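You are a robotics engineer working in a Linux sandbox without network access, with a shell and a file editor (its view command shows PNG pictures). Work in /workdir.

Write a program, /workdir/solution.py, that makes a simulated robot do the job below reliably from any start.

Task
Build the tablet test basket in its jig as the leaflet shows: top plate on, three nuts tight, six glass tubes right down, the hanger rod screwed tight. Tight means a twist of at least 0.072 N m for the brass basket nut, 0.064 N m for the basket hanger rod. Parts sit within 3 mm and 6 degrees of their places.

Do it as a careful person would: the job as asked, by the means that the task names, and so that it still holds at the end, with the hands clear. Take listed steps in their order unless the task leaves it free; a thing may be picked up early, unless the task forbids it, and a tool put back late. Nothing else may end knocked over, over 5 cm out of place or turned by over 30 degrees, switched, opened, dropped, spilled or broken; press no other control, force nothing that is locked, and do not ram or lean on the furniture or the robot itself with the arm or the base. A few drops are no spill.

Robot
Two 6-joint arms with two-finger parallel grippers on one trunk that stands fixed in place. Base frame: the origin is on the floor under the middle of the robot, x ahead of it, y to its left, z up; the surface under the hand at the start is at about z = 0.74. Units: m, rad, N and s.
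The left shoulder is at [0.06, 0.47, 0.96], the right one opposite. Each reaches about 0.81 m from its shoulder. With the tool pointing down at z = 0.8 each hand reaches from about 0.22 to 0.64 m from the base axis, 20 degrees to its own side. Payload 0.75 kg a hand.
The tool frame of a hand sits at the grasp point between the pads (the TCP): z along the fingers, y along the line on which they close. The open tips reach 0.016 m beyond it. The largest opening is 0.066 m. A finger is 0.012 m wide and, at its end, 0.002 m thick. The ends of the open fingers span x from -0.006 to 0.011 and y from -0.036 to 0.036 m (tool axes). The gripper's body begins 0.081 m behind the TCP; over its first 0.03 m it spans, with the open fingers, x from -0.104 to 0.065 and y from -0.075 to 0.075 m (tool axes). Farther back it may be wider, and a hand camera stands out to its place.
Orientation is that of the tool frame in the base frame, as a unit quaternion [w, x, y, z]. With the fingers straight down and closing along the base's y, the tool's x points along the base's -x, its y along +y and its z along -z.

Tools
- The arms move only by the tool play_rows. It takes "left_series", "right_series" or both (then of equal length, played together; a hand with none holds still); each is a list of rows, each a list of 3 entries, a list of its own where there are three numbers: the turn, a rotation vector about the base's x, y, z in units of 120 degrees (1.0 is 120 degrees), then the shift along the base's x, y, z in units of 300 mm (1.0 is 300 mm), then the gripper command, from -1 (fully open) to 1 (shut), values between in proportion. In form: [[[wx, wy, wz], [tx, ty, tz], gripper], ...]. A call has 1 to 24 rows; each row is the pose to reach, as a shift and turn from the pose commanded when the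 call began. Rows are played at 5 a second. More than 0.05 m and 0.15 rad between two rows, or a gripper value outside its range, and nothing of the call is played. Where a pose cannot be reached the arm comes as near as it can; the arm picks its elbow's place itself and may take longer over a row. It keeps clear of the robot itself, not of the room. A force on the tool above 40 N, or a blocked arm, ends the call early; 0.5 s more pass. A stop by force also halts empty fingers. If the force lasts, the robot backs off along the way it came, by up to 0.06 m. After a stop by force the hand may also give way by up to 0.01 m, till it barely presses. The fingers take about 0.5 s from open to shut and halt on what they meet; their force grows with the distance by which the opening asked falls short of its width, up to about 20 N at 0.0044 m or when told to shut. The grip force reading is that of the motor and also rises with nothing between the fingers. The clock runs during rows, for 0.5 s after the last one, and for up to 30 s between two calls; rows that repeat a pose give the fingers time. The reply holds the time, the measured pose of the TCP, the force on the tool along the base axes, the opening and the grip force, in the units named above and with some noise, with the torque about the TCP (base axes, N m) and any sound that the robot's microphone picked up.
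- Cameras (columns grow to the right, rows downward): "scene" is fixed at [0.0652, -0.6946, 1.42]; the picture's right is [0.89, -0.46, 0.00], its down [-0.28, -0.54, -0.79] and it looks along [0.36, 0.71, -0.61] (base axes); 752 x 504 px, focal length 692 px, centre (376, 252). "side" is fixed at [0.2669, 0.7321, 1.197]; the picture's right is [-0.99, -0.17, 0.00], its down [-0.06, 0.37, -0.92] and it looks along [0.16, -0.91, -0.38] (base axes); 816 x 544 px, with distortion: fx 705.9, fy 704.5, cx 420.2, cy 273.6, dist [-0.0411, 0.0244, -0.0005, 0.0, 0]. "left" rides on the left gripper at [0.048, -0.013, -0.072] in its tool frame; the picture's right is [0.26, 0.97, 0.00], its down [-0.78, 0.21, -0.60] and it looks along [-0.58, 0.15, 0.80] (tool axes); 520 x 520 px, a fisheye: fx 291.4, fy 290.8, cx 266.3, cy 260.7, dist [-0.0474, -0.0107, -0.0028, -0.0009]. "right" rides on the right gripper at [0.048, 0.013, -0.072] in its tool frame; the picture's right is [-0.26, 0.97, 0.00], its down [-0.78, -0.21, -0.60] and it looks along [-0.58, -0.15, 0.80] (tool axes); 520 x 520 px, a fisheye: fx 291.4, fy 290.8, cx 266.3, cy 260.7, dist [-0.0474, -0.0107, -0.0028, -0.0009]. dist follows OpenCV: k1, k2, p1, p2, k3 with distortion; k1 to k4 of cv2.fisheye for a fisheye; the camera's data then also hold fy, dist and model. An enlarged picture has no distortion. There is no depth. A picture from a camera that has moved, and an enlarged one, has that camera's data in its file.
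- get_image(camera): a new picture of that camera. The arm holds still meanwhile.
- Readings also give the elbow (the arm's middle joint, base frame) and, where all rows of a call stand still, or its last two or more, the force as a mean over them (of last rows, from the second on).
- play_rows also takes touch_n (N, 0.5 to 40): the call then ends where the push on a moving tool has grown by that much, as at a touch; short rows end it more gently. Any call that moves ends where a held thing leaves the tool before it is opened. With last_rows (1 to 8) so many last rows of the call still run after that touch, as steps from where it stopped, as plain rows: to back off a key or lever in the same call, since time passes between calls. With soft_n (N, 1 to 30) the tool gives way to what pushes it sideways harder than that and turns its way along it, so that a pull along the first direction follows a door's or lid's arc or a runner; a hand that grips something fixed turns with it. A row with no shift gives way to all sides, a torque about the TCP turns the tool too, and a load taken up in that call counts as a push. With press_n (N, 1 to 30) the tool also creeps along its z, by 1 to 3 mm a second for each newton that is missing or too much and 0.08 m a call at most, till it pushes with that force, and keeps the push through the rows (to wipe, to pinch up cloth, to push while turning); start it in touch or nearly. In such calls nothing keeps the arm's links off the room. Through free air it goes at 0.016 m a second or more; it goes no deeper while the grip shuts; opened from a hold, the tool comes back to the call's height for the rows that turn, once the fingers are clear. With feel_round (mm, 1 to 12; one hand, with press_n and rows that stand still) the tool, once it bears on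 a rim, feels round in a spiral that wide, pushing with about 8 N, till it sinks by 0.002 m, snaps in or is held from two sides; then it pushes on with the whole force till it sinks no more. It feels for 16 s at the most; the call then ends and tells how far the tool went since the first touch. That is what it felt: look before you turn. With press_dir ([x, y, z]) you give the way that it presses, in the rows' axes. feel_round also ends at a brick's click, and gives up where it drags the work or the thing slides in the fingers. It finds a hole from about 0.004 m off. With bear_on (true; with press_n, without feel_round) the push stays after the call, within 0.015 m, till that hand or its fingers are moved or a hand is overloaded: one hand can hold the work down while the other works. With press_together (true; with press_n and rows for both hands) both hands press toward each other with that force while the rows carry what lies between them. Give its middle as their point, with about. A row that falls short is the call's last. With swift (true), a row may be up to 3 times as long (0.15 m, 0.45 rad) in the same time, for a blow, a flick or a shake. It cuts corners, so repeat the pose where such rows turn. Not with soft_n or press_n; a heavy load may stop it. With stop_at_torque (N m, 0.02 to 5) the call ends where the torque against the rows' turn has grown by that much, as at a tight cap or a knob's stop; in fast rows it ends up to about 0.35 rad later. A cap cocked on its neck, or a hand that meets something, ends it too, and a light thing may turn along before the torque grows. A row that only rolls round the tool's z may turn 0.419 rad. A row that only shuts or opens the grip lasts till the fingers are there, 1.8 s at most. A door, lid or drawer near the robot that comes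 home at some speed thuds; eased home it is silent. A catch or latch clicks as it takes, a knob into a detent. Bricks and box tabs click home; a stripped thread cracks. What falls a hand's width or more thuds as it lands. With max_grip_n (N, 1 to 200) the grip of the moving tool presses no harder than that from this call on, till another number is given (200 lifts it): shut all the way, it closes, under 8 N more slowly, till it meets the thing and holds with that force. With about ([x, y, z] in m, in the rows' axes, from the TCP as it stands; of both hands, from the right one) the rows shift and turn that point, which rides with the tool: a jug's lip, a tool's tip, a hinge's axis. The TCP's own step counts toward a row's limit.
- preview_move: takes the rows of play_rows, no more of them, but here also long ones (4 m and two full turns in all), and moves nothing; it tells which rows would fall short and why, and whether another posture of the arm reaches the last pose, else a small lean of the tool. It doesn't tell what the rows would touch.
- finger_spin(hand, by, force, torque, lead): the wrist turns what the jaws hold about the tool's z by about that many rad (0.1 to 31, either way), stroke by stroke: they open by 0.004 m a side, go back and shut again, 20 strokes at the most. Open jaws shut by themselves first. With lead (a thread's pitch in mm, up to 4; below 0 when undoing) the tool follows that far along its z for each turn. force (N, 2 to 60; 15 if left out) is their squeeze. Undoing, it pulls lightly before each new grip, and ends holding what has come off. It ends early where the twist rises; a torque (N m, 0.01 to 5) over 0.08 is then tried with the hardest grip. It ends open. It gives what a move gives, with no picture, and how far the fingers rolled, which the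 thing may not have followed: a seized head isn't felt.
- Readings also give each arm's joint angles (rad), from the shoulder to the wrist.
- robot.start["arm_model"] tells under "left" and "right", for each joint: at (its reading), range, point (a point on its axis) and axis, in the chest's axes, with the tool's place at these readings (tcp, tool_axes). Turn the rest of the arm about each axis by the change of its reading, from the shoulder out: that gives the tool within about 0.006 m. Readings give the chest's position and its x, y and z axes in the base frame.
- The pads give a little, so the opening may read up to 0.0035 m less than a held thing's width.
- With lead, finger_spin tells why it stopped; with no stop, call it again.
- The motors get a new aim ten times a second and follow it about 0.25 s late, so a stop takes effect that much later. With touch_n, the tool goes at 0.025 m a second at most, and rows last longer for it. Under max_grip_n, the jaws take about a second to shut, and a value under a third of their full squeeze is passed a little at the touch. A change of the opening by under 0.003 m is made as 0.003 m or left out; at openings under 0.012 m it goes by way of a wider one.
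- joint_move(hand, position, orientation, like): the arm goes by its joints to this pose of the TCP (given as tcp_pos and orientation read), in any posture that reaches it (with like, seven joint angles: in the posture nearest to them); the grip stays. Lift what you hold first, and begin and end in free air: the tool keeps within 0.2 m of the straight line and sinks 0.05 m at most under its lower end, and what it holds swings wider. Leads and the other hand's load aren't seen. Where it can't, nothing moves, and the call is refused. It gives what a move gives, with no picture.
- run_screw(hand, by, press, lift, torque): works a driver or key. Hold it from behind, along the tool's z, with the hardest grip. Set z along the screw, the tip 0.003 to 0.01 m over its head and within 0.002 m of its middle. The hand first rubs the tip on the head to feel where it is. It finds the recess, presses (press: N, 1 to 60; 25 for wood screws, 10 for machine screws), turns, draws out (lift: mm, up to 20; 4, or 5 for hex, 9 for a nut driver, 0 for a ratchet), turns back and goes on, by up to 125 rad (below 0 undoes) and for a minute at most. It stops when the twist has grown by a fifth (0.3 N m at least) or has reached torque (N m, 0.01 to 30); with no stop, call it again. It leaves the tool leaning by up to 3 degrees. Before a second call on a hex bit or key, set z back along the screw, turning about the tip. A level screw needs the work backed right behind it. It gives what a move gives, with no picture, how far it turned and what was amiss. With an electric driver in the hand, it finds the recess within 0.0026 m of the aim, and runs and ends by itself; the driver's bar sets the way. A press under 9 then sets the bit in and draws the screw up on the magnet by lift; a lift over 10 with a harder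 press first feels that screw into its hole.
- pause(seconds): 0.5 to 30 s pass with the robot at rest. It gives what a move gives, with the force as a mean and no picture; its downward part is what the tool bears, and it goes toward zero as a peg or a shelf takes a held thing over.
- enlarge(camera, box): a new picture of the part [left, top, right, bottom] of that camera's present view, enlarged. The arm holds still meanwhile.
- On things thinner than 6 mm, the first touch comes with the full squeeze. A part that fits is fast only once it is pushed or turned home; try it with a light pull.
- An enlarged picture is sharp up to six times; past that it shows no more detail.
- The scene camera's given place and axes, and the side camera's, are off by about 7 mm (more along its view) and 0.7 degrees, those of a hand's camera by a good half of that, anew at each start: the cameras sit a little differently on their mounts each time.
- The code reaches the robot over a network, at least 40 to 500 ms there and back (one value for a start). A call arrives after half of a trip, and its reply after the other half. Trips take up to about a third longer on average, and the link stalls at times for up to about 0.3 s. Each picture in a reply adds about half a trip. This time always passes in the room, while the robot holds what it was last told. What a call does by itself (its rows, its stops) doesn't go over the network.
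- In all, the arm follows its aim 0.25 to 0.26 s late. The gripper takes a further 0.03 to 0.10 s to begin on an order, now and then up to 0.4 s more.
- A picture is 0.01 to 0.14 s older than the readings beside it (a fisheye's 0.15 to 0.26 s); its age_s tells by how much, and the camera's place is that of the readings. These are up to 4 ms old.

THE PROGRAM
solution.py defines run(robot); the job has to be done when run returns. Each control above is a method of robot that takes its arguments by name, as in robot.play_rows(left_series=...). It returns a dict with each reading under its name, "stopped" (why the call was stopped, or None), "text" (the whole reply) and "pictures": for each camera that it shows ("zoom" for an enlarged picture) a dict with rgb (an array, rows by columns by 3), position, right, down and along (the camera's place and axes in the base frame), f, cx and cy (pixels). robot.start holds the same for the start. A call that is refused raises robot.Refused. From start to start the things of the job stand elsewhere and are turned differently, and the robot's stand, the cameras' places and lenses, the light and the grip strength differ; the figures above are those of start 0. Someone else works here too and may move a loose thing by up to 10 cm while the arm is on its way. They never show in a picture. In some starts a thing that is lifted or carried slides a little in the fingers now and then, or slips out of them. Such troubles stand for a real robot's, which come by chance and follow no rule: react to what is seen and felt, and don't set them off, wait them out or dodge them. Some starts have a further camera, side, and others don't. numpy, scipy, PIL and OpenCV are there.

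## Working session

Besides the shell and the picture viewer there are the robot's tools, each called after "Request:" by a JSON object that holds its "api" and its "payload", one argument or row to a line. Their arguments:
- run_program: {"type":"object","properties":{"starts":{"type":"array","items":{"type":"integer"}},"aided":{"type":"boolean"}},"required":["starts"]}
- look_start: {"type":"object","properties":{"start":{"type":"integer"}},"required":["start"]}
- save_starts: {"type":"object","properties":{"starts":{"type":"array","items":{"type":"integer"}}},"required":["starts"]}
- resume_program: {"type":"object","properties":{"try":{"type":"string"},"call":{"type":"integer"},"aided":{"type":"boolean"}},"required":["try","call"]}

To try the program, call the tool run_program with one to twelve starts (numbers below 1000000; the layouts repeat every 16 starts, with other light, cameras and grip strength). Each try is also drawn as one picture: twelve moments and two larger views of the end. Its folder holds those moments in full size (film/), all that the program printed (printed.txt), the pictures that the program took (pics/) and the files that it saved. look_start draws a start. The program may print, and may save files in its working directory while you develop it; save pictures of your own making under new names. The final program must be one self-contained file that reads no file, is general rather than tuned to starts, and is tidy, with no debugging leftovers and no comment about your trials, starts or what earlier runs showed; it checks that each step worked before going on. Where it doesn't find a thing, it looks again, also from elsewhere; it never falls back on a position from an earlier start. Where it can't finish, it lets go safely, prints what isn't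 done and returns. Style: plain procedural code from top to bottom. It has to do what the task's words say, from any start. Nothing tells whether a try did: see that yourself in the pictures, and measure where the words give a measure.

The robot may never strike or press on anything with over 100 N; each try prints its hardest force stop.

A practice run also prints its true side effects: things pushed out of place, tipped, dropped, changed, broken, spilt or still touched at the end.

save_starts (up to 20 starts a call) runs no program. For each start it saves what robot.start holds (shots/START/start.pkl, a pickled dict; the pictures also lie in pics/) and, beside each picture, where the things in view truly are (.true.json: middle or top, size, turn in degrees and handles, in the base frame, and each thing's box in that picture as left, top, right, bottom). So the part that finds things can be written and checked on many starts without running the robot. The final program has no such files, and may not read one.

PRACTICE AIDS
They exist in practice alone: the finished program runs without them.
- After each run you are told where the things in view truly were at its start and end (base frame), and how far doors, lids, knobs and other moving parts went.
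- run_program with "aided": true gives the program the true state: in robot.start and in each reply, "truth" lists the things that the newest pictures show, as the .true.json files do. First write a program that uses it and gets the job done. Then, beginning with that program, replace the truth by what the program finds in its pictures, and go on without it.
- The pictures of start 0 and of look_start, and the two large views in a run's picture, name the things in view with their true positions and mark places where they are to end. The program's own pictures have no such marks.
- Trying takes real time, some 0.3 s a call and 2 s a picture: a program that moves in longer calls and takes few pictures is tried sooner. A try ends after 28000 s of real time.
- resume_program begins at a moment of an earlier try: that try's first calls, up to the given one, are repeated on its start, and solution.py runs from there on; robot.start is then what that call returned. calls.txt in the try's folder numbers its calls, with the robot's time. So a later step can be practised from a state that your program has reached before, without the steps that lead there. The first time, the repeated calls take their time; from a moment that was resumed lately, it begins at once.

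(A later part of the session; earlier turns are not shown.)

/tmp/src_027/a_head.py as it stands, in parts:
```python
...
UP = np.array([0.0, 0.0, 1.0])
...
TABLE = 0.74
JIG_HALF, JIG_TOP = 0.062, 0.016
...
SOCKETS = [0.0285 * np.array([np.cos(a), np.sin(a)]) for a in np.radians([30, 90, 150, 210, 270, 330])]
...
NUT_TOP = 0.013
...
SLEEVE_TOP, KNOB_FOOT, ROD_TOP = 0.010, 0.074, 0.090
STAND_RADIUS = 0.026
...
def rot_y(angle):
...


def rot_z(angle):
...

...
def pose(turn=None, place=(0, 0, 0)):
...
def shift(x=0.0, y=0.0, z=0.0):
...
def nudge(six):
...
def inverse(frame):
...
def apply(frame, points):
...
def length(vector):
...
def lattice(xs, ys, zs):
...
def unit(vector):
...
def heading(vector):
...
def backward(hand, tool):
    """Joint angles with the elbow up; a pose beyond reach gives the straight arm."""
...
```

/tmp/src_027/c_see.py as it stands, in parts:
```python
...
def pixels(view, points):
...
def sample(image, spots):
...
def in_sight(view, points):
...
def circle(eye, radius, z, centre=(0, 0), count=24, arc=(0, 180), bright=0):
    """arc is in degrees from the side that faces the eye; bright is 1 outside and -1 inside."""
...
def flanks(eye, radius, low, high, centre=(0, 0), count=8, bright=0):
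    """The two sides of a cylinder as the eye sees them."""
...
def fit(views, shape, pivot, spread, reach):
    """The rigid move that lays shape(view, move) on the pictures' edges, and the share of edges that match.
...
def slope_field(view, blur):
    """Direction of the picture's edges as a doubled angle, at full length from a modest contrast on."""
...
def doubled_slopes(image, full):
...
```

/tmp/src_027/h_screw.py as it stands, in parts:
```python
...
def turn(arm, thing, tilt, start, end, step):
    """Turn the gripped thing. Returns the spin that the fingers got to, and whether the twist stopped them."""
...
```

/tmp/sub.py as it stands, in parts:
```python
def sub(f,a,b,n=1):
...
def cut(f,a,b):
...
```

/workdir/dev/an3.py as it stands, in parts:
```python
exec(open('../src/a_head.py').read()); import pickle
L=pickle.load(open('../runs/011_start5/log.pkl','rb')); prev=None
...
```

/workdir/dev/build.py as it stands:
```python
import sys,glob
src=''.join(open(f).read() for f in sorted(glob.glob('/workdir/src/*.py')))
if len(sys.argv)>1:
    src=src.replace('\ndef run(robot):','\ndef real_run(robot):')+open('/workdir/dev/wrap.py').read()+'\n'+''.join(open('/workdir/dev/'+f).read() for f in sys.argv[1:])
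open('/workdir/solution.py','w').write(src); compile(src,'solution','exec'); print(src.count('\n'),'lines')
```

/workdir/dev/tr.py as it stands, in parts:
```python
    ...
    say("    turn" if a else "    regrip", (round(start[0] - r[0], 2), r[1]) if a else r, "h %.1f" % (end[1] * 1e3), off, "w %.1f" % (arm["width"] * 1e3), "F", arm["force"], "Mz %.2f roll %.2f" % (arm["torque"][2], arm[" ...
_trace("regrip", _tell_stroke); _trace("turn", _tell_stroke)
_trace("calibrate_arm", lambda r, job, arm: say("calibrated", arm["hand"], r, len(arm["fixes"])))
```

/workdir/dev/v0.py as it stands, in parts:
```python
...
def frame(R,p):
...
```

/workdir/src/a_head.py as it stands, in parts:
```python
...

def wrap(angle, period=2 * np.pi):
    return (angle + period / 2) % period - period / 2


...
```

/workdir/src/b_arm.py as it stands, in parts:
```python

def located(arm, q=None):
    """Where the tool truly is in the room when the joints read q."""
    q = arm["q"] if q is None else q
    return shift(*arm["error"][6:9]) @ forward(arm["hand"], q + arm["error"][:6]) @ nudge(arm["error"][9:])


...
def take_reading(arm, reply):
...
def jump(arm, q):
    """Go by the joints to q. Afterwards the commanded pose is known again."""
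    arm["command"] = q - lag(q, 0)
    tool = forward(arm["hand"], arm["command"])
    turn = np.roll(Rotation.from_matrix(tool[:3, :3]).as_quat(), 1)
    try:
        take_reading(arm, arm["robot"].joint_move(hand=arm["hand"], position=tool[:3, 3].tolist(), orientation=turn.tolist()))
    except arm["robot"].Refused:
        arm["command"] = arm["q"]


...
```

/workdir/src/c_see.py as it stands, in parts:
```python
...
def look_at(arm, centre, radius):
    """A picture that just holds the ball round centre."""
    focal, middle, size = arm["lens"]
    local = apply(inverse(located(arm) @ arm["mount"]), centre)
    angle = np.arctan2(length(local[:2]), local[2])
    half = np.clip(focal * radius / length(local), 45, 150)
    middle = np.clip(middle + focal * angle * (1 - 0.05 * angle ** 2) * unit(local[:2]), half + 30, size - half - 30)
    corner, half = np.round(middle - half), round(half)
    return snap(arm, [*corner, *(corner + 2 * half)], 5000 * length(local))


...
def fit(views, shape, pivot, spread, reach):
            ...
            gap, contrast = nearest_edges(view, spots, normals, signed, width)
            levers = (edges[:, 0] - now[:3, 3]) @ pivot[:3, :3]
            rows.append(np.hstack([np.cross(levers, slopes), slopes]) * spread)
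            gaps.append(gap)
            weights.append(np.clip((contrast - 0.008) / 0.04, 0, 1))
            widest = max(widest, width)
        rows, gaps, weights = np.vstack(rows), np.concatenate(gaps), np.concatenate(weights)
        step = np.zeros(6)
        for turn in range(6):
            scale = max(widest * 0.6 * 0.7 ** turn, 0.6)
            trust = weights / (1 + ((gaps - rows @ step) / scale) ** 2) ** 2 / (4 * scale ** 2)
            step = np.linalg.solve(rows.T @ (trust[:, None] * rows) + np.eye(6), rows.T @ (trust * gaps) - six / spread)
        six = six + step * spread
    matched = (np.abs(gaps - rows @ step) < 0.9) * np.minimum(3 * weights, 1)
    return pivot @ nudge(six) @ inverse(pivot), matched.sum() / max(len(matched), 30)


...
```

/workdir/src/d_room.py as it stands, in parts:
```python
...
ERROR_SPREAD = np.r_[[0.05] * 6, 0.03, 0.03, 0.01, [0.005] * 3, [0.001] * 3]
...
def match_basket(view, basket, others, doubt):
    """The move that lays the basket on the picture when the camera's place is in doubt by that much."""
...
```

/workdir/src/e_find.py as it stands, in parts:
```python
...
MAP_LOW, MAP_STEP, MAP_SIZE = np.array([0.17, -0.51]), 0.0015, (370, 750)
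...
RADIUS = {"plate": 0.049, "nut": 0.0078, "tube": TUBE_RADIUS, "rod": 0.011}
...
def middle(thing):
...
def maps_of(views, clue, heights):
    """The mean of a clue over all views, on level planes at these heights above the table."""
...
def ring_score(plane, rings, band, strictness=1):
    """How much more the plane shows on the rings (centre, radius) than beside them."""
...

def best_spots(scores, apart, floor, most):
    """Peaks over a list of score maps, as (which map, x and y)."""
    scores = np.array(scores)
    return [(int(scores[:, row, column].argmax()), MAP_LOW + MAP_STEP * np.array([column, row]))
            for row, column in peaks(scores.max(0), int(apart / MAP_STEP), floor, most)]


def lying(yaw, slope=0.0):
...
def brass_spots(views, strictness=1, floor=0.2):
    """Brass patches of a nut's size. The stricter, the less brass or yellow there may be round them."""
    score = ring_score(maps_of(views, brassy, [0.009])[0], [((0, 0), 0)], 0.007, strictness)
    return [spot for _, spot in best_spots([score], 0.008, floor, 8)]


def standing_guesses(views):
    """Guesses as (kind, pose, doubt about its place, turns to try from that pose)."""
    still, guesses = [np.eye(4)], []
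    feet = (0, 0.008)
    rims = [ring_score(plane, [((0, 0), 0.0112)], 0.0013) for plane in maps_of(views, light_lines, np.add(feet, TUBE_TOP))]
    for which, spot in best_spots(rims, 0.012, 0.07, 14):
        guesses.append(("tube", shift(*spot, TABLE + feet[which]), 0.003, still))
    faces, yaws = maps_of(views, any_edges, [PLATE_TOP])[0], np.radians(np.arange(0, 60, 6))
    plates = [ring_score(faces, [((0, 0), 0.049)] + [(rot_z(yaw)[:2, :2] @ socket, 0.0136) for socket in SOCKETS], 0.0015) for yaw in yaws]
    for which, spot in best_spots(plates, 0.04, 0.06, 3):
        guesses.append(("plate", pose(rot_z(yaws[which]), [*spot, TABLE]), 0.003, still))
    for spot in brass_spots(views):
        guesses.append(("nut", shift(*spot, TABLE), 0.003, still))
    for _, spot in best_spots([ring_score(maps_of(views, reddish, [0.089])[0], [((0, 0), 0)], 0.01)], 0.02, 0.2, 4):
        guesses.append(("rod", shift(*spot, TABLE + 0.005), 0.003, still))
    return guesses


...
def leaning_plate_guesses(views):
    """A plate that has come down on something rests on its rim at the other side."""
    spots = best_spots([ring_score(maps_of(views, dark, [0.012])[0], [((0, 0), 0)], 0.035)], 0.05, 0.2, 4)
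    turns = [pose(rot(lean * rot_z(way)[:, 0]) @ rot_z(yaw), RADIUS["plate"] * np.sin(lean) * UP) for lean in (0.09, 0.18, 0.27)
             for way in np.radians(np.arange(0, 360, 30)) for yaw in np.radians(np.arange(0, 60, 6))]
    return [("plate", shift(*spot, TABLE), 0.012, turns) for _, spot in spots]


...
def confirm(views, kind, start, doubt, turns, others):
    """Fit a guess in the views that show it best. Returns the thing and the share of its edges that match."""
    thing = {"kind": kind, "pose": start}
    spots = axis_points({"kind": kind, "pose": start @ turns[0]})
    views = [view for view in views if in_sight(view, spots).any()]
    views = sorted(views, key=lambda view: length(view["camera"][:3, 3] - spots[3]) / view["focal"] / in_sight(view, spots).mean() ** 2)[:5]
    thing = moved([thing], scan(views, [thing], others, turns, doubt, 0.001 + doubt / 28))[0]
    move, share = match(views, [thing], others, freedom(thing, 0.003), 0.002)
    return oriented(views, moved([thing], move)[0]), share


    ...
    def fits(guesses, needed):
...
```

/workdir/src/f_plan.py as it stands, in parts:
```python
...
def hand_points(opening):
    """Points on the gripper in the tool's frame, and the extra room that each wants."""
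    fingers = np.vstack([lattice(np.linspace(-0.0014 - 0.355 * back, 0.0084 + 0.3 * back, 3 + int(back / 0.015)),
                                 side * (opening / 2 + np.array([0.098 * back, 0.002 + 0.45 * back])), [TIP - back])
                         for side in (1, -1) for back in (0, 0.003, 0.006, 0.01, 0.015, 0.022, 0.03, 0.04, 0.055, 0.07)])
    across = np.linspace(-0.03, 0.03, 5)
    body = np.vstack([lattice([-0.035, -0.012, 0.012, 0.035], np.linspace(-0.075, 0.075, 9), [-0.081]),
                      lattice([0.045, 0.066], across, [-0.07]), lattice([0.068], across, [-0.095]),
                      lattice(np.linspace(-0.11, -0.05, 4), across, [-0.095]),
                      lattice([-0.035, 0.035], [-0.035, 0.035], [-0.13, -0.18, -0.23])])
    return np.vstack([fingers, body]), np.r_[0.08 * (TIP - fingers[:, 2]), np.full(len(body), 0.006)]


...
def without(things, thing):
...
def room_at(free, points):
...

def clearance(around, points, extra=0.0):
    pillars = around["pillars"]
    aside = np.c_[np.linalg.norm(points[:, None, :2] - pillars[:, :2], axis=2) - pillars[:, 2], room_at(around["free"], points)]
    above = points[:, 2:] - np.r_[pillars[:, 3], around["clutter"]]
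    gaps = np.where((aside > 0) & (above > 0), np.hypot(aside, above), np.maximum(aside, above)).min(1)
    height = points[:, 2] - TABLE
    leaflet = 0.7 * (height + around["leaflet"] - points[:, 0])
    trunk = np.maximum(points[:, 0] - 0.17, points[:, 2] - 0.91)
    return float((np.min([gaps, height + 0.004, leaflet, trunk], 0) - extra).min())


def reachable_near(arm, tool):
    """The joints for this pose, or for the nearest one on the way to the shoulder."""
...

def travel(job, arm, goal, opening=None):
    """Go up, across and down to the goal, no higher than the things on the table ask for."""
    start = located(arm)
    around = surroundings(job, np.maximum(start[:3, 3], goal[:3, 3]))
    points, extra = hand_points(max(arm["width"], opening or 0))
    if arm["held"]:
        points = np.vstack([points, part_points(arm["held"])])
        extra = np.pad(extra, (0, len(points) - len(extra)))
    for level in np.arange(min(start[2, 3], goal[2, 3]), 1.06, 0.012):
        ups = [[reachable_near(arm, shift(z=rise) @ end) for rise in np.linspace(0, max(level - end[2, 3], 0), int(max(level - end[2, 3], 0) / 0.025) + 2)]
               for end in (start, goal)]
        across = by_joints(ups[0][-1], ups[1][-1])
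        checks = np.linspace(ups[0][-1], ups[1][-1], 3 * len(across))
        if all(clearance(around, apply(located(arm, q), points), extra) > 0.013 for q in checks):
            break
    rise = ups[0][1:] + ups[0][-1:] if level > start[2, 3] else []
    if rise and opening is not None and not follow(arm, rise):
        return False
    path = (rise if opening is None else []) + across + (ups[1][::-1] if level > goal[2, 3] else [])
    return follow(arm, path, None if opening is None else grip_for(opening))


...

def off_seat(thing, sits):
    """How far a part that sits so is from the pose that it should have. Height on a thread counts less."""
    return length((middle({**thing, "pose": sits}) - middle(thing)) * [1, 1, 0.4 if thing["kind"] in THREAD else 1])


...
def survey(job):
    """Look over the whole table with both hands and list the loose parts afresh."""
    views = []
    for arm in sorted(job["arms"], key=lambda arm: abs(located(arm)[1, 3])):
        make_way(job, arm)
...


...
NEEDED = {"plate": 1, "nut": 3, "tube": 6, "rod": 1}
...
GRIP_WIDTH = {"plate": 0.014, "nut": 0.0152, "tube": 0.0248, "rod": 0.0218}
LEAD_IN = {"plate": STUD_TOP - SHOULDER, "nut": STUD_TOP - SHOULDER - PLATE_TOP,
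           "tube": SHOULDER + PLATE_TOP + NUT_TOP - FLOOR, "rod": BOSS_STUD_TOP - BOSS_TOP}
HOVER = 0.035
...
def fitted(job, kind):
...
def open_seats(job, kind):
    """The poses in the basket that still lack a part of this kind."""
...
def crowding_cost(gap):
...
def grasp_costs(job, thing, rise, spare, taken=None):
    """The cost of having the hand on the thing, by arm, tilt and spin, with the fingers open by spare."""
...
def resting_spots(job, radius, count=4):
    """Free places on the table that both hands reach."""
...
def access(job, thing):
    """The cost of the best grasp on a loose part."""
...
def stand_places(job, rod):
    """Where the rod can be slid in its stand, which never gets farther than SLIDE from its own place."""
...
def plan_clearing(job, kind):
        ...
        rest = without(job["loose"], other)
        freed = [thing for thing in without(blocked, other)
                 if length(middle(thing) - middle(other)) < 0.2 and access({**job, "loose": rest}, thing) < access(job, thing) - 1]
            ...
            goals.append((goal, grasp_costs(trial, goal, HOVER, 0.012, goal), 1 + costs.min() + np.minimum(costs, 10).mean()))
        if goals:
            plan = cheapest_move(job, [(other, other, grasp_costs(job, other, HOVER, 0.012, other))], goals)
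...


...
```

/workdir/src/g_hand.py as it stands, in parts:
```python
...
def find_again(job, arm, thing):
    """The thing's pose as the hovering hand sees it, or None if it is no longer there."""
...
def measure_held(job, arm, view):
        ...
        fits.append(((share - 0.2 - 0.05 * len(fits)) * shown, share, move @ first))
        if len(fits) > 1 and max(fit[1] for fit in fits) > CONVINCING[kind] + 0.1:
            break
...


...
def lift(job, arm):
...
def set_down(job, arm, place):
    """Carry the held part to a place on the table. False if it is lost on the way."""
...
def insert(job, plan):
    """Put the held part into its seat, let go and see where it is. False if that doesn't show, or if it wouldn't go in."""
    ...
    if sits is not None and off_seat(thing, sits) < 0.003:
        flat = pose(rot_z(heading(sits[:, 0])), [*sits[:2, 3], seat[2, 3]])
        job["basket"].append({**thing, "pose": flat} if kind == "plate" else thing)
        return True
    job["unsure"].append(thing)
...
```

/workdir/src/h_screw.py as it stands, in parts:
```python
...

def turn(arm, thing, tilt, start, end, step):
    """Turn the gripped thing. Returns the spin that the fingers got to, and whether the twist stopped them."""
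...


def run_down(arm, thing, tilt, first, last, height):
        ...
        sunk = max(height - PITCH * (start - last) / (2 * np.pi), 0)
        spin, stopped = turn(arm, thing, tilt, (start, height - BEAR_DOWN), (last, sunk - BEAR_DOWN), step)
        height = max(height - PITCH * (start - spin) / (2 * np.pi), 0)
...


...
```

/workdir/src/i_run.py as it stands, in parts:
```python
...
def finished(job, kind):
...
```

View /tmp/a.png

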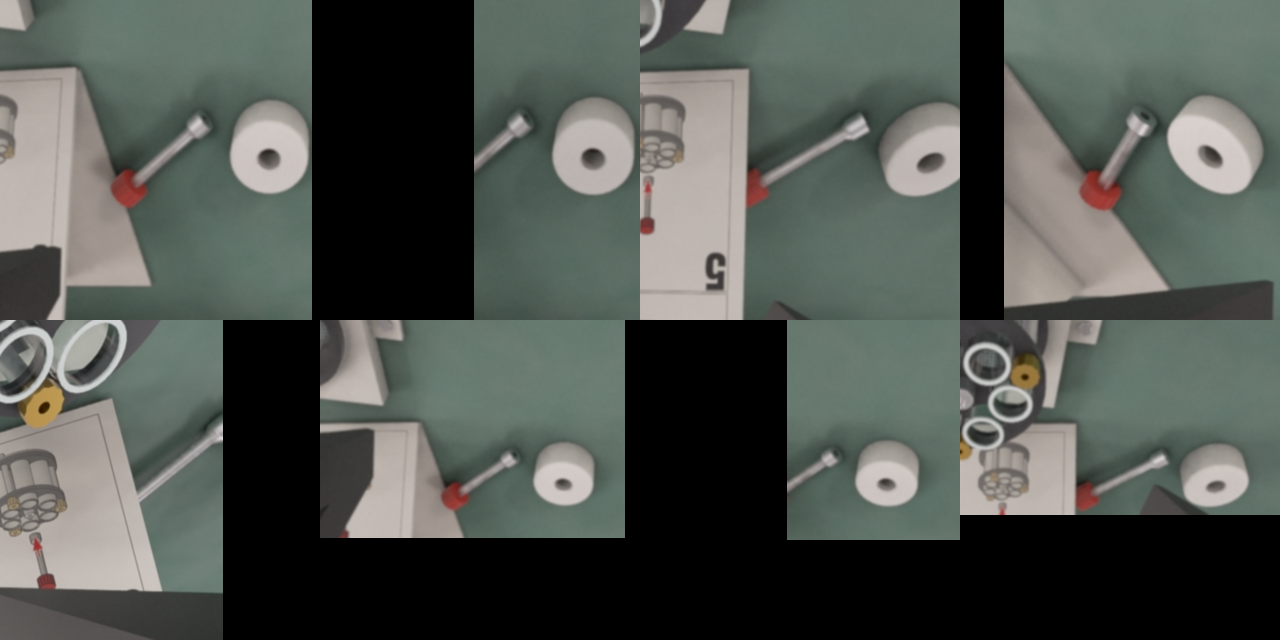

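```bash
cd /workdir/src; awk 'length>120{print FILENAME":"FNR": "length}' *.py | wc -l; awk 'length>120{print FILENAME":"FNR": "$0}' *.py; cd ../dev; python3 build.py; python3 - <<'EOF'
import ast,re
s=open('/workdir/solution.py').read(); t=ast.parse(s)
names=[]
for n in t.body:
    if isinstance(n,ast.FunctionDef): names.append(n.name)
    elif isinstance(n,ast.Assign):
        for x in ast.walk(n.targets[0]):
            if isinstance(x,ast.Name): names.append(x.id)
used=[n.id for n in ast.walk(t) if isinstance(n,ast.Name) and isinstance(n.ctx,ast.Load)]
print([n for n in names if n not in used])
import collections; print([n for n,c in collections.Counter(names).items() if c>1])
for f in t.body:
    if isinstance(f,ast.FunctionDef):
        loads={n.id for n in ast.walk(f) if isinstance(n,ast.Name) and isinstance(n.ctx,ast.Load)}
        st={n.id for n in ast.walk(f) if isinstance(n,ast.Name) and isinstance(n.ctx,ast.Store)}|{a.arg for a in f.args.args}
        u=st-loads-{'_'}; sh=st&set(names)
        if u or sh: print(f.name,'unused',u,'shadows',sh)
EOF
python3 -m pyflakes /workdir/solution.py; python3 -m pycodestyle --max-line-length=120 /workdir/solution.py | grep -v E501 | head
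```

```text
52
b_arm.py:10:     return backward(arm["hand"], shift(*-arm["error"][6:9]) @ tool @ inverse(nudge(arm["error"][9:]))) - arm["error"][:6]
b_arm.py:63:         take_reading(arm, arm["robot"].joint_move(hand=arm["hand"], position=tool[:3, 3].tolist(), orientation=turn.tolist()))
c_see.py:98:     lines = [circle(eye, 0.0489, 0.010, count=60, arc=(70, 180), bright=1), circle(eye, 0.0489, 0.003, count=36, arc=(0, 75), bright=1)]
c_see.py:114:     lines = [circle(eye, 0.049, PLATE_TOP, count=50, arc=(70, 180), bright=1), circle(eye, 0.049, 0, count=36, arc=(0, 80), bright=1),
c_see.py:130:                       flanks(eye, 0.0109, KNOB_FOOT + 0.001, ROD_TOP - 0.001), flanks(eye, 0.004, 0.02, KNOB_FOOT, count=20),
c_see.py:150:          "rod": [((0, 0), 0.0109, KNOB_FOOT, ROD_TOP, ()), ((0, 0), 0.004, 0, KNOB_FOOT, ()), ((0, 0), 0.007, 0, SLEEVE_TOP, ())],
c_see.py:181:     edges = np.vstack([carried(thing["pose"], EDGES[thing["kind"]](apply(inverse(thing["pose"]), eye))) for thing in things])
c_see.py:234:             slopes = np.stack([((pixels(view, edges[:, 0] + 1e-5 * axis) - spots) * normals).sum(1) / 1e-5 for axis in pivot[:3, :3].T], 1)
c_see.py:269:     """The best move of the shape among the turns about the pivot, each with all shifts within span along its x and y."""
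c_see.py:282:             total += np.einsum("spk,pk->s", sample(slope_field(view, blur), pixels(view, shifts[:, None] + edges[:, 0])), wanted)
d_room.py:55:     arm["error"] = least_squares(misfit, arm["error"] / ERROR_SPREAD, loss="soft_l1", f_scale=2, max_nfev=12).x * ERROR_SPREAD
d_room.py:81:         zones = [(np.hypot(x, y) > 0.055) & (square < 0.058), np.hypot(x, y) < 0.045, (square > 0.068) & (square < 0.082)]
d_room.py:92:         tries = [shift(z=z * doubt) @ pose(rot_z(yaw * doubt)) for z in (-1, -0.5, 0, 0.5, 1) for yaw in (-5, -2.5, 0, 2.5, 5)]
d_room.py:105:     """Look for the jig with an arm that is not yet calibrated. It counts if one of its four quarter turns clearly fits best."""
d_room.py:109:         fits = sorted([(*match_basket(view, [jig], [], 0.02), jig["pose"]) for jig in jigs], key=lambda result: -result[1])
d_room.py:114:                 job["basket"] = [{"kind": "jig", "pose": pose(rot_z(heading(seen[:, 0])), [*seen[:2, 3], TABLE + JIG_TOP])}]
e_find.py:56:         layer = np.dstack([cv2.GaussianBlur(clue(view["image"]), (0, 0), 1.0) * view["clear"], view["clear"]]).astype(np.float32)
e_find.py:92:     rims = [ring_score(plane, [((0, 0), 0.0112)], 0.0013) for plane in maps_of(views, light_lines, np.add(feet, TUBE_TOP))]
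e_find.py:96:     plates = [ring_score(faces, [((0, 0), 0.049)] + [(rot_z(yaw)[:2, :2] @ socket, 0.0136) for socket in SOCKETS], 0.0015) for yaw in yaws]
e_find.py:112:         sums += cv2.resize(np.dstack([doubled_slopes(flat[..., :3], 0.006) * clear, clear]), MAP_SIZE, interpolation=cv2.INTER_AREA)
e_find.py:132:     spots = best_spots([ring_score(plane, [((0, 0), 0)], 0.01) for plane in maps_of(views, reddish, knobs)], 0.015, 0.2, 4)
e_find.py:146:     turns = [pose(rot(lean * rot_z(way)[:, 0]) @ rot_z(yaw), RADIUS["plate"] * np.sin(lean) * UP) for lean in (0.09, 0.18, 0.27)
e_find.py:177:     views = sorted(views, key=lambda view: length(view["camera"][:3, 3] - spots[3]) / view["focal"] / in_sight(view, spots).mean() ** 2)[:5]
e_find.py:193:     """The best supported loose parts, at most wanted[kind] of each. A fallen nut may pass for a standing one, so both compete."""
f_plan.py:16:                          for side in (1, -1) for back in (0, 0.003, 0.006, 0.01, 0.015, 0.022, 0.03, 0.04, 0.055, 0.07)])
f_plan.py:42:             rows += [[*apply(thing["pose"], [*centre, 0])[:2], size, thing["pose"][2, 3] + top] for centre, size, top in PILLARS[thing["kind"]]]
f_plan.py:55:     aside = np.c_[np.linalg.norm(points[:, None, :2] - pillars[:, :2], axis=2) - pillars[:, 2], room_at(around["free"], points)]
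f_plan.py:83:         ups = [[reachable_near(arm, shift(z=rise) @ end) for rise in np.linspace(0, max(level - end[2, 3], 0), int(max(level - end[2, 3], 0) / 0.025) + 2)]
f_plan.py:126:         columns = side * np.array([0.08, 0.26, 0.44] if side > 0 else [0.0, 0.16, 0.32]) + job["surveys"] % 3 * 0.03 * side
f_plan.py:129:                 tools = [pose(aim(-yaw * side, tilt + more), (x, y, 1.02)) for yaw, more in ((0.15, 0), (0.6, 0.1), (0.7, 0.3))]
f_plan.py:166:     return [seat for seat in seats if all(length(seat[:2, 3] - thing["pose"][:2, 3]) > 0.01 for thing in fitted(job, kind))]
f_plan.py:203:             costs[:, tilt, spin] = postures + (1 + tool[2, 2]) * 4 + crowding_cost(clearance(around, apply(tool, points), extra))
f_plan.py:221:     room = np.minimum(room_at(job["free"], spots), (np.linalg.norm(spots[:, None, :2] - pillars[:, :2], axis=2) - pillars[:, 2]).min(1) - 0.015)
f_plan.py:225:         if len(chosen) < count and room[index] > radius + 0.012 and all(length(spots[index] - spot) > 0.05 for spot in chosen):
f_plan.py:264:                 best = {"cost": cost + onward, "arm": job["arms"][arm], "thing": thing, "version": version, "tilt": tilt,
f_plan.py:276:     costs = grasp_costs({**job, "basket": basket}, {"kind": kind, "pose": shift(z=0.002) @ seat}, LEAD_IN[kind] + 0.01, 0.004)
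f_plan.py:307:     later = {**job, "loose": [], "basket": job["basket"] + [{"kind": "plate", "pose": seat @ shift(z=NUT_TOP)} for seat in open_seats(job, "plate")]}
f_plan.py:318:         gaps = [np.linalg.norm((track - middle(thing))[:, :2], axis=1).min() - RADIUS[thing["kind"]] for thing in without(job["loose"], rod)]
f_plan.py:319:         if length(way) > 0.025 and room_at(job["free"], front).min() > 0.012 and min(gaps, default=1) > STAND_RADIUS + 0.008:
f_plan.py:330:                  if length(middle(thing) - middle(other)) < 0.2 and access({**job, "loose": rest}, thing) < access(job, thing) - 1]
f_plan.py:332:         for place in [] if not freed else stand_places(job, other) if other["kind"] == "rod" else resting_spots(job, RADIUS[other["kind"]]):
f_plan.py:336:             goals.append((goal, grasp_costs(trial, goal, HOVER, 0.012, goal), 1 + costs.min() + np.minimum(costs, 10).mean()))
f_plan.py:344:     """Fallen tubes that the plate would shut in come first. As a last resort the fingers reach in between low things."""
g_hand.py:37:     small = [shift(z=z) @ pose(rot_y(angle)) for z in (0, -0.003, -0.006) for angle in np.radians(np.arange(-15, 16, 3))]
g_hand.py:73:     seen = find_again(job, arm, thing) if travel(job, arm, shift(z=HOVER) @ planned, GRIP_WIDTH[thing["kind"]] + 0.012) else None
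g_hand.py:129:     others = [{**thing, "kind": "fitted tube"} if thing["kind"] == "tube" and thing["pose"][2, 3] < TABLE + 0.03 else thing for thing in others]
g_hand.py:161:         fits = [(*match(views, moved([thing], move @ shift(z=z)), moved(job["basket"], move), spread, 0.002), z) for z in (0, 0.0055)]
g_hand.py:180:     """Lower the held part past an edge at this height. If it lands on the edge, lift it and swing its foot aside a little."""
g_hand.py:213:     """Put the held part into its seat, let go and see where it is. False if that doesn't show, or if it wouldn't go in."""
h_screw.py:54:     """Turn stroke by stroke, from first to last spin. Returns the height at which the twist stopped two strokes, or None."""
i_run.py:43:     if outcome == "held" and lift(job, arm) and (insert(job, plan) if plan["final"] else set_down(job, arm, plan["goal"])):
i_run.py:80:     lacking = ["%d %s" % (count - finished(job, kind), kind) for kind, count in NEEDED.items() if finished(job, kind) < count]
1733 lines
['run']
[]
pose unused set() shadows {'turn'}
between unused set() shadows {'turn'}
forward unused set() shadows {'turn'}
take_reading unused set() shadows {'turn'}
jump unused set() shadows {'turn'}
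look_at unused set() shadows {'middle'}
fit unused set() shadows {'turn'}
search unused set() shadows {'turn'}
match_fingers unused set() shadows {'turn'}
facing_jig unused set() shadows {'turn'}
maps_of unused {'total'} shadows set()
hold_on unused set() shadows {'turn'}
measure_held unused set() shadows {'fit'}
python3.13: No module named pyflakes
python3.13: No module named pycodestyle
```

```bash
cd /workdir/dev; cp -r /workdir/src /tmp/src_pre_tidy; python3 - <<'EOF'
exec(open('/tmp/sub.py').read())
B,C,D,E,F,G,H,I='b_arm.py','c_see.py','d_room.py','e_find.py','f_plan.py','g_hand.py','h_screw.py','i_run.py'
sub(B,'''    return backward(arm["hand"], shift(*-arm["error"][6:9]) @ tool @ inverse(nudge(arm["error"][9:]))) - arm["error"][:6]
''','''    as_read = shift(*-arm["error"][6:9]) @ tool @ inverse(nudge(arm["error"][9:]))
    return backward(arm["hand"], as_read) - arm["error"][:6]
''')
sub(B,'''    turn = np.roll(Rotation.from_matrix(tool[:3, :3]).as_quat(), 1)
    try:
        take_reading(arm, arm["robot"].joint_move(hand=arm["hand"], position=tool[:3, 3].tolist(), orientation=turn.tolist()))
''','''    turn = np.roll(Rotation.from_matrix(tool[:3, :3]).as_quat(), 1).tolist()
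    try:
        take_reading(arm, arm["robot"].joint_move(hand=arm["hand"], position=tool[:3, 3].tolist(), orientation=turn))
''')
sub(B,'''def located(arm, q=None):''','''# An arm's "error" holds six joint offsets, the shift of its base, and the turn and shift of its tool.

def located(arm, q=None):''')
sub(C,'''    focal, middle, size = arm["lens"]''','''    focal, axis, size = arm["lens"]''')
sub(C,'''    middle = np.clip(middle + focal * angle * (1 - 0.05 * angle ** 2) * unit(local[:2]), half + 30, size - half - 30)
    corner, half = np.round(middle - half), round(half)''','''    spot = np.clip(axis + focal * angle * (1 - 0.05 * angle ** 2) * unit(local[:2]), half + 30, size - half - 30)
    corner, half = np.round(spot - half), round(half)''')
sub(C,'''bright=1), circle(eye, 0.0489, 0.003''','''bright=1),
             circle(eye, 0.0489, 0.003''')
sub(C,'''bright=1), circle(eye, 0.049, 0, count=36, arc=(0, 80), bright=1),
''','''bright=1),
             circle(eye, 0.049, 0, count=36, arc=(0, 80), bright=1),
''')
sub(C,'''ROD_TOP - 0.001), flanks(eye, 0.004, 0.02''','''ROD_TOP - 0.001),
                      flanks(eye, 0.004, 0.02''')
sub(C,'''((0, 0), 0.004, 0, KNOB_FOOT, ()), ((0, 0), 0.007''','''((0, 0), 0.004, 0, KNOB_FOOT, ()),
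                 ((0, 0), 0.007''')
sub(C,'''eye))) for thing in things])''','''eye)))
                       for thing in things])''')
sub(C,'''.sum(1) / 1e-5 for axis in pivot''','''.sum(1) / 1e-5
                               for axis in pivot''')
sub(C,'''The best move of the shape among the turns about the pivot, each with all shifts within span along its x and y.''','''The shape's best move among the turns about the pivot, each with all shifts within span along its x and y.''')
sub(C,'''            total += np.einsum("spk,pk->s", sample(slope_field(view, blur), pixels(view, shifts[:, None] + edges[:, 0])), wanted)
''','''            shown = sample(slope_field(view, blur), pixels(view, shifts[:, None] + edges[:, 0]))
            total += np.einsum("spk,pk->s", shown, wanted)
''')
sub(C,'''        for turn in range(6):
            scale = max(widest * 0.6 * 0.7 ** turn, 0.6)''','''        for stage in range(6):
            scale = max(widest * 0.6 * 0.7 ** stage, 0.6)''')
sub(D,'''    arm["error"] = least_squares(misfit, arm["error"] / ERROR_SPREAD, loss="soft_l1", f_scale=2, max_nfev=12).x * ERROR_SPREAD
''','''
    result = least_squares(misfit, arm["error"] / ERROR_SPREAD, loss="soft_l1", f_scale=2, max_nfev=12)
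    arm["error"] = result.x * ERROR_SPREAD
''')
sub(D,'''np.hypot(x, y) < 0.045, (square''','''np.hypot(x, y) < 0.045,
                 (square''')
sub(D,'''@ pose(rot_z(yaw * doubt)) for z in''','''@ pose(rot_z(yaw * doubt))
                 for z in''')
sub(D,'''Look for the jig with an arm that is not yet calibrated. It counts if one of its four quarter turns clearly fits best.''','''Look for the jig with an arm that is not yet calibrated. One of its four quarter turns must clearly fit best.''')
sub(D,'''        fits = sorted([(*match_basket(view, [jig], [], 0.02), jig["pose"]) for jig in jigs], key=lambda result: -result[1])
''','''        fits = [(*match_basket(view, [jig], [], 0.02), jig["pose"]) for jig in jigs]
        fits.sort(key=lambda result: -result[1])
''')
sub(D,'''                job["basket"] = [{"kind": "jig", "pose": pose(rot_z(heading(seen[:, 0])), [*seen[:2, 3], TABLE + JIG_TOP])}]
''','''                job["basket"] = [{"kind": "jig", "pose": levelled(seen, TABLE + JIG_TOP)}]
''')
sub('a_head.py','''def wrap(angle''','''def levelled(frame, z):
    return pose(rot_z(heading(frame[:, 0])), [*frame[:2, 3], z])


def wrap(angle''')
sub(G,'''        flat = pose(rot_z(heading(sits[:, 0])), [*sits[:2, 3], seat[2, 3]])
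        job["basket"].append({**thing, "pose": flat} if kind == "plate" else thing)
''','''        job["basket"].append({**thing, "pose": levelled(sits, seat[2, 3])} if kind == "plate" else thing)
''')
sub(E,'''        layer = np.dstack([cv2.GaussianBlur(clue(view["image"]), (0, 0), 1.0) * view["clear"], view["clear"]]).astype(np.float32)
''','''        strength = cv2.GaussianBlur(clue(view["image"]), (0, 0), 1.0)
        layer = np.dstack([strength * view["clear"], view["clear"]]).astype(np.float32)
''')
sub(E,'''def best_spots(''','''def patch_score(plane, radius, strictness=1):
    return ring_score(plane, [((0, 0), 0)], radius, strictness)


def best_spots(''')
sub(E,'''ring_score(maps_of(views, brassy, [0.009])[0], [((0, 0), 0)], 0.007, strictness)''','''patch_score(maps_of(views, brassy, [0.009])[0], 0.007, strictness)''')
sub(E,'''ring_score(maps_of(views, reddish, [0.089])[0], [((0, 0), 0)], 0.01)''','''patch_score(maps_of(views, reddish, [0.089])[0], 0.01)''')
sub(E,'''ring_score(plane, [((0, 0), 0)], 0.01) for''','''patch_score(plane, 0.01) for''')
sub(E,'''ring_score(maps_of(views, dark, [0.012])[0], [((0, 0), 0)], 0.035)''','''patch_score(maps_of(views, dark, [0.012])[0], 0.035)''')
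sub(E,'''0.0013) for plane in maps_of(views, light_lines''','''0.0013)
            for plane in maps_of(views, light_lines''')
sub(E,'''    plates = [ring_score(faces, [((0, 0), 0.049)] + [(rot_z(yaw)[:2, :2] @ socket, 0.0136) for socket in SOCKETS], 0.0015) for yaw in yaws]
''','''    holes = [[(rot_z(yaw)[:2, :2] @ socket, 0.0136) for socket in SOCKETS] for yaw in yaws]
    plates = [ring_score(faces, [((0, 0), 0.049)] + rings, 0.0015) for rings in holes]
''')
sub(E,'''        sums += cv2.resize(np.dstack([doubled_slopes(flat[..., :3], 0.006) * clear, clear]), MAP_SIZE, interpolation=cv2.INTER_AREA)
''','''        layer = np.dstack([doubled_slopes(flat[..., :3], 0.006) * clear, clear])
        sums += cv2.resize(layer, MAP_SIZE, interpolation=cv2.INTER_AREA)
''')
sub(E,''' * UP) for lean in (0.09, 0.18, 0.27)
             for way in np.radians(np.arange(0, 360, 30)) for yaw''',''' * UP)
             for lean in (0.09, 0.18, 0.27) for way in np.radians(np.arange(0, 360, 30))
             for yaw''')
sub(E,'''    views = [view for view in views if in_sight(view, spots).any()]
    views = sorted(views, key=lambda view: length(view["camera"][:3, 3] - spots[3]) / view["focal"] / in_sight(view, spots).mean() ** 2)[:5]
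''','''
    def coarseness(view):
        return length(view["camera"][:3, 3] - spots[3]) / view["focal"] / in_sight(view, spots).mean() ** 2

    views = sorted([view for view in views if in_sight(view, spots).any()], key=coarseness)[:5]
''')
sub(E,'''The best supported loose parts, at most wanted[kind] of each. A fallen nut may pass for a standing one, so both compete.''','''The best supported loose parts, at most wanted[kind] of each. A nut is tried both standing and lying.''')
sub(F,'''    fingers = np.vstack([lattice(np.linspace''','''    backs = (0, 0.003, 0.006, 0.01, 0.015, 0.022, 0.03, 0.04, 0.055, 0.07)
    fingers = np.vstack([lattice(np.linspace''')
sub(F,'''for back in (0, 0.003, 0.006, 0.01, 0.015, 0.022, 0.03, 0.04, 0.055, 0.07)])''','''for back in backs])''')
sub(F,'''thing["pose"][2, 3] + top] for centre''','''thing["pose"][2, 3] + top]
                     for centre''')
sub(F,'''def clearance(around, points, extra=0.0):
    pillars = around["pillars"]
    aside = np.c_[np.linalg.norm(points[:, None, :2] - pillars[:, :2], axis=2) - pillars[:, 2], room_at(around["free"], points)]
''','''def beside_pillars(pillars, points):
    return np.linalg.norm(points[:, None, :2] - pillars[:, :2], axis=2) - pillars[:, 2]


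def clearance(around, points, extra=0.0):
    """The smallest gap between the points and the things, the table, the leaflet and the robot's trunk."""
    pillars = around["pillars"]
    aside = np.c_[beside_pillars(pillars, points), room_at(around["free"], points)]
''')
sub(F,'''(np.linalg.norm(spots[:, None, :2] - pillars[:, :2], axis=2) - pillars[:, 2]).min(1) - 0.015)''','''beside_pillars(pillars, spots).min(1) - 0.015)''')
sub(F,'''        ups = [[reachable_near(arm, shift(z=rise) @ end) for rise in np.linspace(0, max(level - end[2, 3], 0), int(max(level - end[2, 3], 0) / 0.025) + 2)]
               for end in (start, goal)]
''','''        ups = [way_up(arm, end, max(level - end[2, 3], 0)) for end in (start, goal)]
''')
sub(F,'''def travel(job''','''def way_up(arm, tool, rise):
    return [reachable_near(arm, shift(z=z) @ tool) for z in np.linspace(0, rise, int(rise / 0.025) + 2)]


def travel(job''')
sub(F,'''        columns = side * np.array([0.08, 0.26, 0.44] if side > 0 else [0.0, 0.16, 0.32]) + job["surveys"] % 3 * 0.03 * side
''','''        columns = side * (np.array(SURVEY_COLUMNS[arm["hand"]]) + job["surveys"] % 3 * 0.03)
''')
sub(F,'''(x, y, 1.02)) for yaw, more in''','''(x, y, 1.02))
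                         for yaw, more in''')
sub(F,'''def off_seat(thing''','''# ---------------------------------------------------------------- looking over the table

SURVEY_COLUMNS = {"left": (0.08, 0.26, 0.44), "right": (0.0, 0.16, 0.32)}


def off_seat(thing''')
sub(F,'''    """Look over the whole table with both hands and list the loose parts afresh."""''','''    """Look over the whole table with both hands, each time from other places, and list the loose parts afresh."""''')
sub(F,'''    return [seat for seat in seats if all(length(seat[:2, 3] - thing["pose"][:2, 3]) > 0.01 for thing in fitted(job, kind))]
''','''    return [seat for seat in seats
            if all(length(seat[:2, 3] - thing["pose"][:2, 3]) > 0.01 for thing in fitted(job, kind))]
''')
sub(F,'''            costs[:, tilt, spin] = postures + (1 + tool[2, 2]) * 4 + crowding_cost(clearance(around, apply(tool, points), extra))
''','''            gap = clearance(around, apply(tool, points), extra)
            costs[:, tilt, spin] = postures + (1 + tool[2, 2]) * 4 + crowding_cost(gap)
''')
sub(F,'''        if len(chosen) < count and room[index] > radius + 0.012 and all(length(spots[index] - spot) > 0.05 for spot in chosen):
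''','''        apart = all(length(spots[index] - spot) > 0.05 for spot in chosen)
        if len(chosen) < count and room[index] > radius + 0.012 and apart:
''')
sub(F,'''"version": version, "tilt": tilt,
                        "take": take, "goal": goal["pose"] @ pose(rot_z(put - take)), "final": onward == 0}''','''"version": version,
                        "tilt": tilt, "take": take, "goal": goal["pose"] @ pose(rot_z(put - take)),
                        "final": onward == 0}''')
sub(F,'''    costs = grasp_costs({**job, "basket": basket}, {"kind": kind, "pose": shift(z=0.002) @ seat}, LEAD_IN[kind] + 0.01, 0.004)
''','''    part = {"kind": kind, "pose": shift(z=0.002) @ seat}
    costs = grasp_costs({**job, "basket": basket}, part, LEAD_IN[kind] + 0.01, 0.004)
''')
sub(F,'''    later = {**job, "loose": [], "basket": job["basket"] + [{"kind": "plate", "pose": seat @ shift(z=NUT_TOP)} for seat in open_seats(job, "plate")]}
''','''    roof = [{"kind": "plate", "pose": seat @ shift(z=NUT_TOP)} for seat in open_seats(job, "plate")]
    later = {**job, "loose": [], "basket": job["basket"] + roof}
''')
sub(F,'''RADIUS[thing["kind"]] for thing in without(job["loose"], rod)]
        if length(way) > 0.025 and room_at(job["free"], front).min() > 0.012 and min(gaps, default=1) > STAND_RADIUS + 0.008:
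''','''RADIUS[thing["kind"]]
                for thing in without(job["loose"], rod)]
        clear = room_at(job["free"], front).min() > 0.012 and min(gaps, default=1) > STAND_RADIUS + 0.008
        if length(way) > 0.025 and clear:
''')
sub(F,cut(F,'        freed = [thing for','        if goals:'),'''        near = [thing for thing in without(blocked, other) if length(middle(thing) - middle(other)) < 0.2]
        freed = [thing for thing in near if access({**job, "loose": rest}, thing) < access(job, thing) - 1]
        if not freed:
            continue
        goals = []
        for place in stand_places(job, other) if other["kind"] == "rod" else resting_spots(job, RADIUS[other["kind"]]):
            goal = {"kind": other["kind"], "pose": place}
            trial = {**job, "loose": rest + [goal]}
            costs = np.array([access(trial, thing) for thing in freed])
            onward = 1 + costs.min() + np.minimum(costs, 10).mean()
            goals.append((goal, grasp_costs(trial, goal, HOVER, 0.012, goal), onward))
''')
sub(F,'''Fallen tubes that the plate would shut in come first. As a last resort the fingers reach in between low things.''','''Fallen tubes that the plate would shut in come first. As a last resort the fingers reach in among low things.''')
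sub(G,'''    small = [shift(z=z) @ pose(rot_y(angle)) for z in (0, -0.003, -0.006) for angle in np.radians(np.arange(-15, 16, 3))]
    large = [shift(z=z) @ pose(rot_y(angle) @ rot_z(spin)) for z in np.arange(-0.008, 0.003, 0.002)
             for angle in np.radians(np.arange(-30, 31, 3)) for spin in ((-0.1, 0, 0.1) if kind == "plate" else (0,))]
''','''    small = [shift(z=z) @ pose(rot_y(angle)) for z in (0, -0.003, -0.006)
             for angle in np.radians(np.arange(-15, 16, 3))]
    large = [shift(z=z) @ pose(rot_y(angle) @ rot_z(spin)) for z in np.arange(-0.008, 0.003, 0.002)
             for angle in np.radians(np.arange(-30, 31, 3)) for spin in ((-0.1, 0, 0.1) if kind == "plate" else (0,))]
''')
sub(G,'max(fit[1] for fit in fits)','max(result[1] for result in fits)')
sub(G,'''    seen = find_again(job, arm, thing) if travel(job, arm, shift(z=HOVER) @ planned, GRIP_WIDTH[thing["kind"]] + 0.012) else None
''','''    arrived = travel(job, arm, shift(z=HOVER) @ planned, GRIP_WIDTH[thing["kind"]] + 0.012)
    seen = find_again(job, arm, thing) if arrived else None
''')
sub(G,'''    others = [{**thing, "kind": "fitted tube"} if thing["kind"] == "tube" and thing["pose"][2, 3] < TABLE + 0.03 else thing for thing in others]
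''','''    others = [{**thing, "kind": "fitted tube"} if thing["kind"] == "tube" and thing["pose"][2, 3] < TABLE + 0.03
              else thing for thing in others]
''')
sub(G,'''spread, 0.002), z) for z in (0, 0.0055)]''','''spread, 0.002), z)
                for z in (0, 0.0055)]''')
sub(G,'''Lower the held part past an edge at this height. If it lands on the edge, lift it and swing its foot aside a little.''','''Lower the held part past an edge at this height. If it lands on the edge, lift it and swing its foot aside.''')
sub(G,'''Put the held part into its seat, let go and see where it is. False if that doesn't show, or if it wouldn't go in.''','''Put the held part into its seat, let go and see where it is. False if that doesn't show or it won't go in.''')
sub(H,'''Turn stroke by stroke, from first to last spin. Returns the height at which the twist stopped two strokes, or None.''','''Turn in strokes from first to last spin. Returns the height at which the twist stopped two strokes, or None.''')
sub(H,'def turn(arm','def stroke(arm'); sub(H,'stopped = turn(arm','stopped = stroke(arm')
sub(I,'''    if outcome == "held" and lift(job, arm) and (insert(job, plan) if plan["final"] else set_down(job, arm, plan["goal"])):
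        return True
''','''    lifted = outcome == "held" and lift(job, arm)
    if lifted and (insert(job, plan) if plan["final"] else set_down(job, arm, plan["goal"])):
        return True
''')
sub(I,'''for kind, count in NEEDED.items() if finished(job, kind) < count]''','''for kind, count in NEEDED.items()
               if finished(job, kind) < count]''')
s=open('/workdir/src/a_head.py').read().rstrip('\n')+'\n'; open('/workdir/src/a_head.py','w').write(s)
EOF
sed -i 's/_trace("turn", _tell_stroke)/_trace("stroke", _tell_stroke)/' tr.py
python3 build.py; awk 'length>120{print FNR": "$0}' ../solution.py; python3 - <<'EOF'
import re
s=open('/workdir/solution.py').read()
print([s[:m.start()].count('\n') for m in re.finditer(r'\n\n\n\n',s)])
for m in re.finditer(r'\n(def |# ---)',s):
    before=s[:m.start()+1]; n=len(before)-len(before.rstrip('\n'))-1; prev=before.rstrip('\n').split('\n')[-1]
    if n!=2: print(before.count('\n'),n,repr(prev[:60]),repr(s[m.start()+1:m.start()+40]))
EOF
```

```text
1795 lines
[]
13 1 'cv2.setNumThreads(1)' '# -------------------------------------'
26 1 'UP = np.array([0.0, 0.0, 1.0])' '# -------------------------------------'
43 1 '# ----------------------------------------------------------' 'def rot(vector):\n    return cv2.Rodrigu'
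127 1 '# ----------------------------------------------------------' 'def shoulder(hand):\n    return np.array'
153 1 '# An arm\'s "error" holds six joint offsets, the shift of its' 'def located(arm, q=None):\n    """Where '
182 1 '# ----------------------------------------------------------' 'def new_arm(robot, hand):\n    picture ='
290 1 '# ----------------------------------------------------------' 'def camera_pose(picture):\n    u, _, v ='
347 1 '# An outline is an array of edge points: place, tangent, and' 'def circle(eye, radius, z, centre=(0, 0'
480 1 '# ----------------------------------------------------------' 'def edge_pixels(view, edges):\n    """Pi'
1378 1 '# ----------------------------------------------------------' 'def ball_round(thing):\n    return middl'
1716 1 '# ----------------------------------------------------------' 'def prepare(job):\n    """Find the jig, '
```

```bash
cd /workdir/dev; (python3 p7.py 027_start56 449 376 449 nut; python3 p7.py 027_start55 215 312 385 plate) > /tmp/o1 2>&1 & python3 p1.py 0 > /tmp/o2 2>&1; wait; cat /tmp/o1 /tmp/o2; cat full.py; python3 build.py tr.py full.py
```

```text
5s [('nut', [515.0, 246.0, 746.0], [-0.48, -0.88, 0.0])]
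6s nut left final tilt -52 cost 8.6 [435.  85. 824.] tool z [ 0.41  0.47 -0.78]
5s [('plate', [445.0, 80.0, 751.0], [-0.0, -0.0, 1.0])]
0s plate left final tilt 28 cost 1.5 [436. -66. 818.] tool z [ 0.46  0.09 -0.88]
0 45s shut 0 | pR t20 c1 | nL t28 c2 | nL t36 c5 | r~L t10 c3 (0.54,0.18) | nL t28 c4 | tL t36 c4 | tR t28 c3 | tR t20 c2 | tL t36 c4 | t~R t0 c5 (0.33,-0.00) | tL t20 c3 | t~R t90 c11 (0.28,-0.04)g39 | t~L t-60 c10 (0.30,0.13) | tR t20 c4 | rL t28 c1
def main(robot):
    real_run(robot)
1928 lines
```

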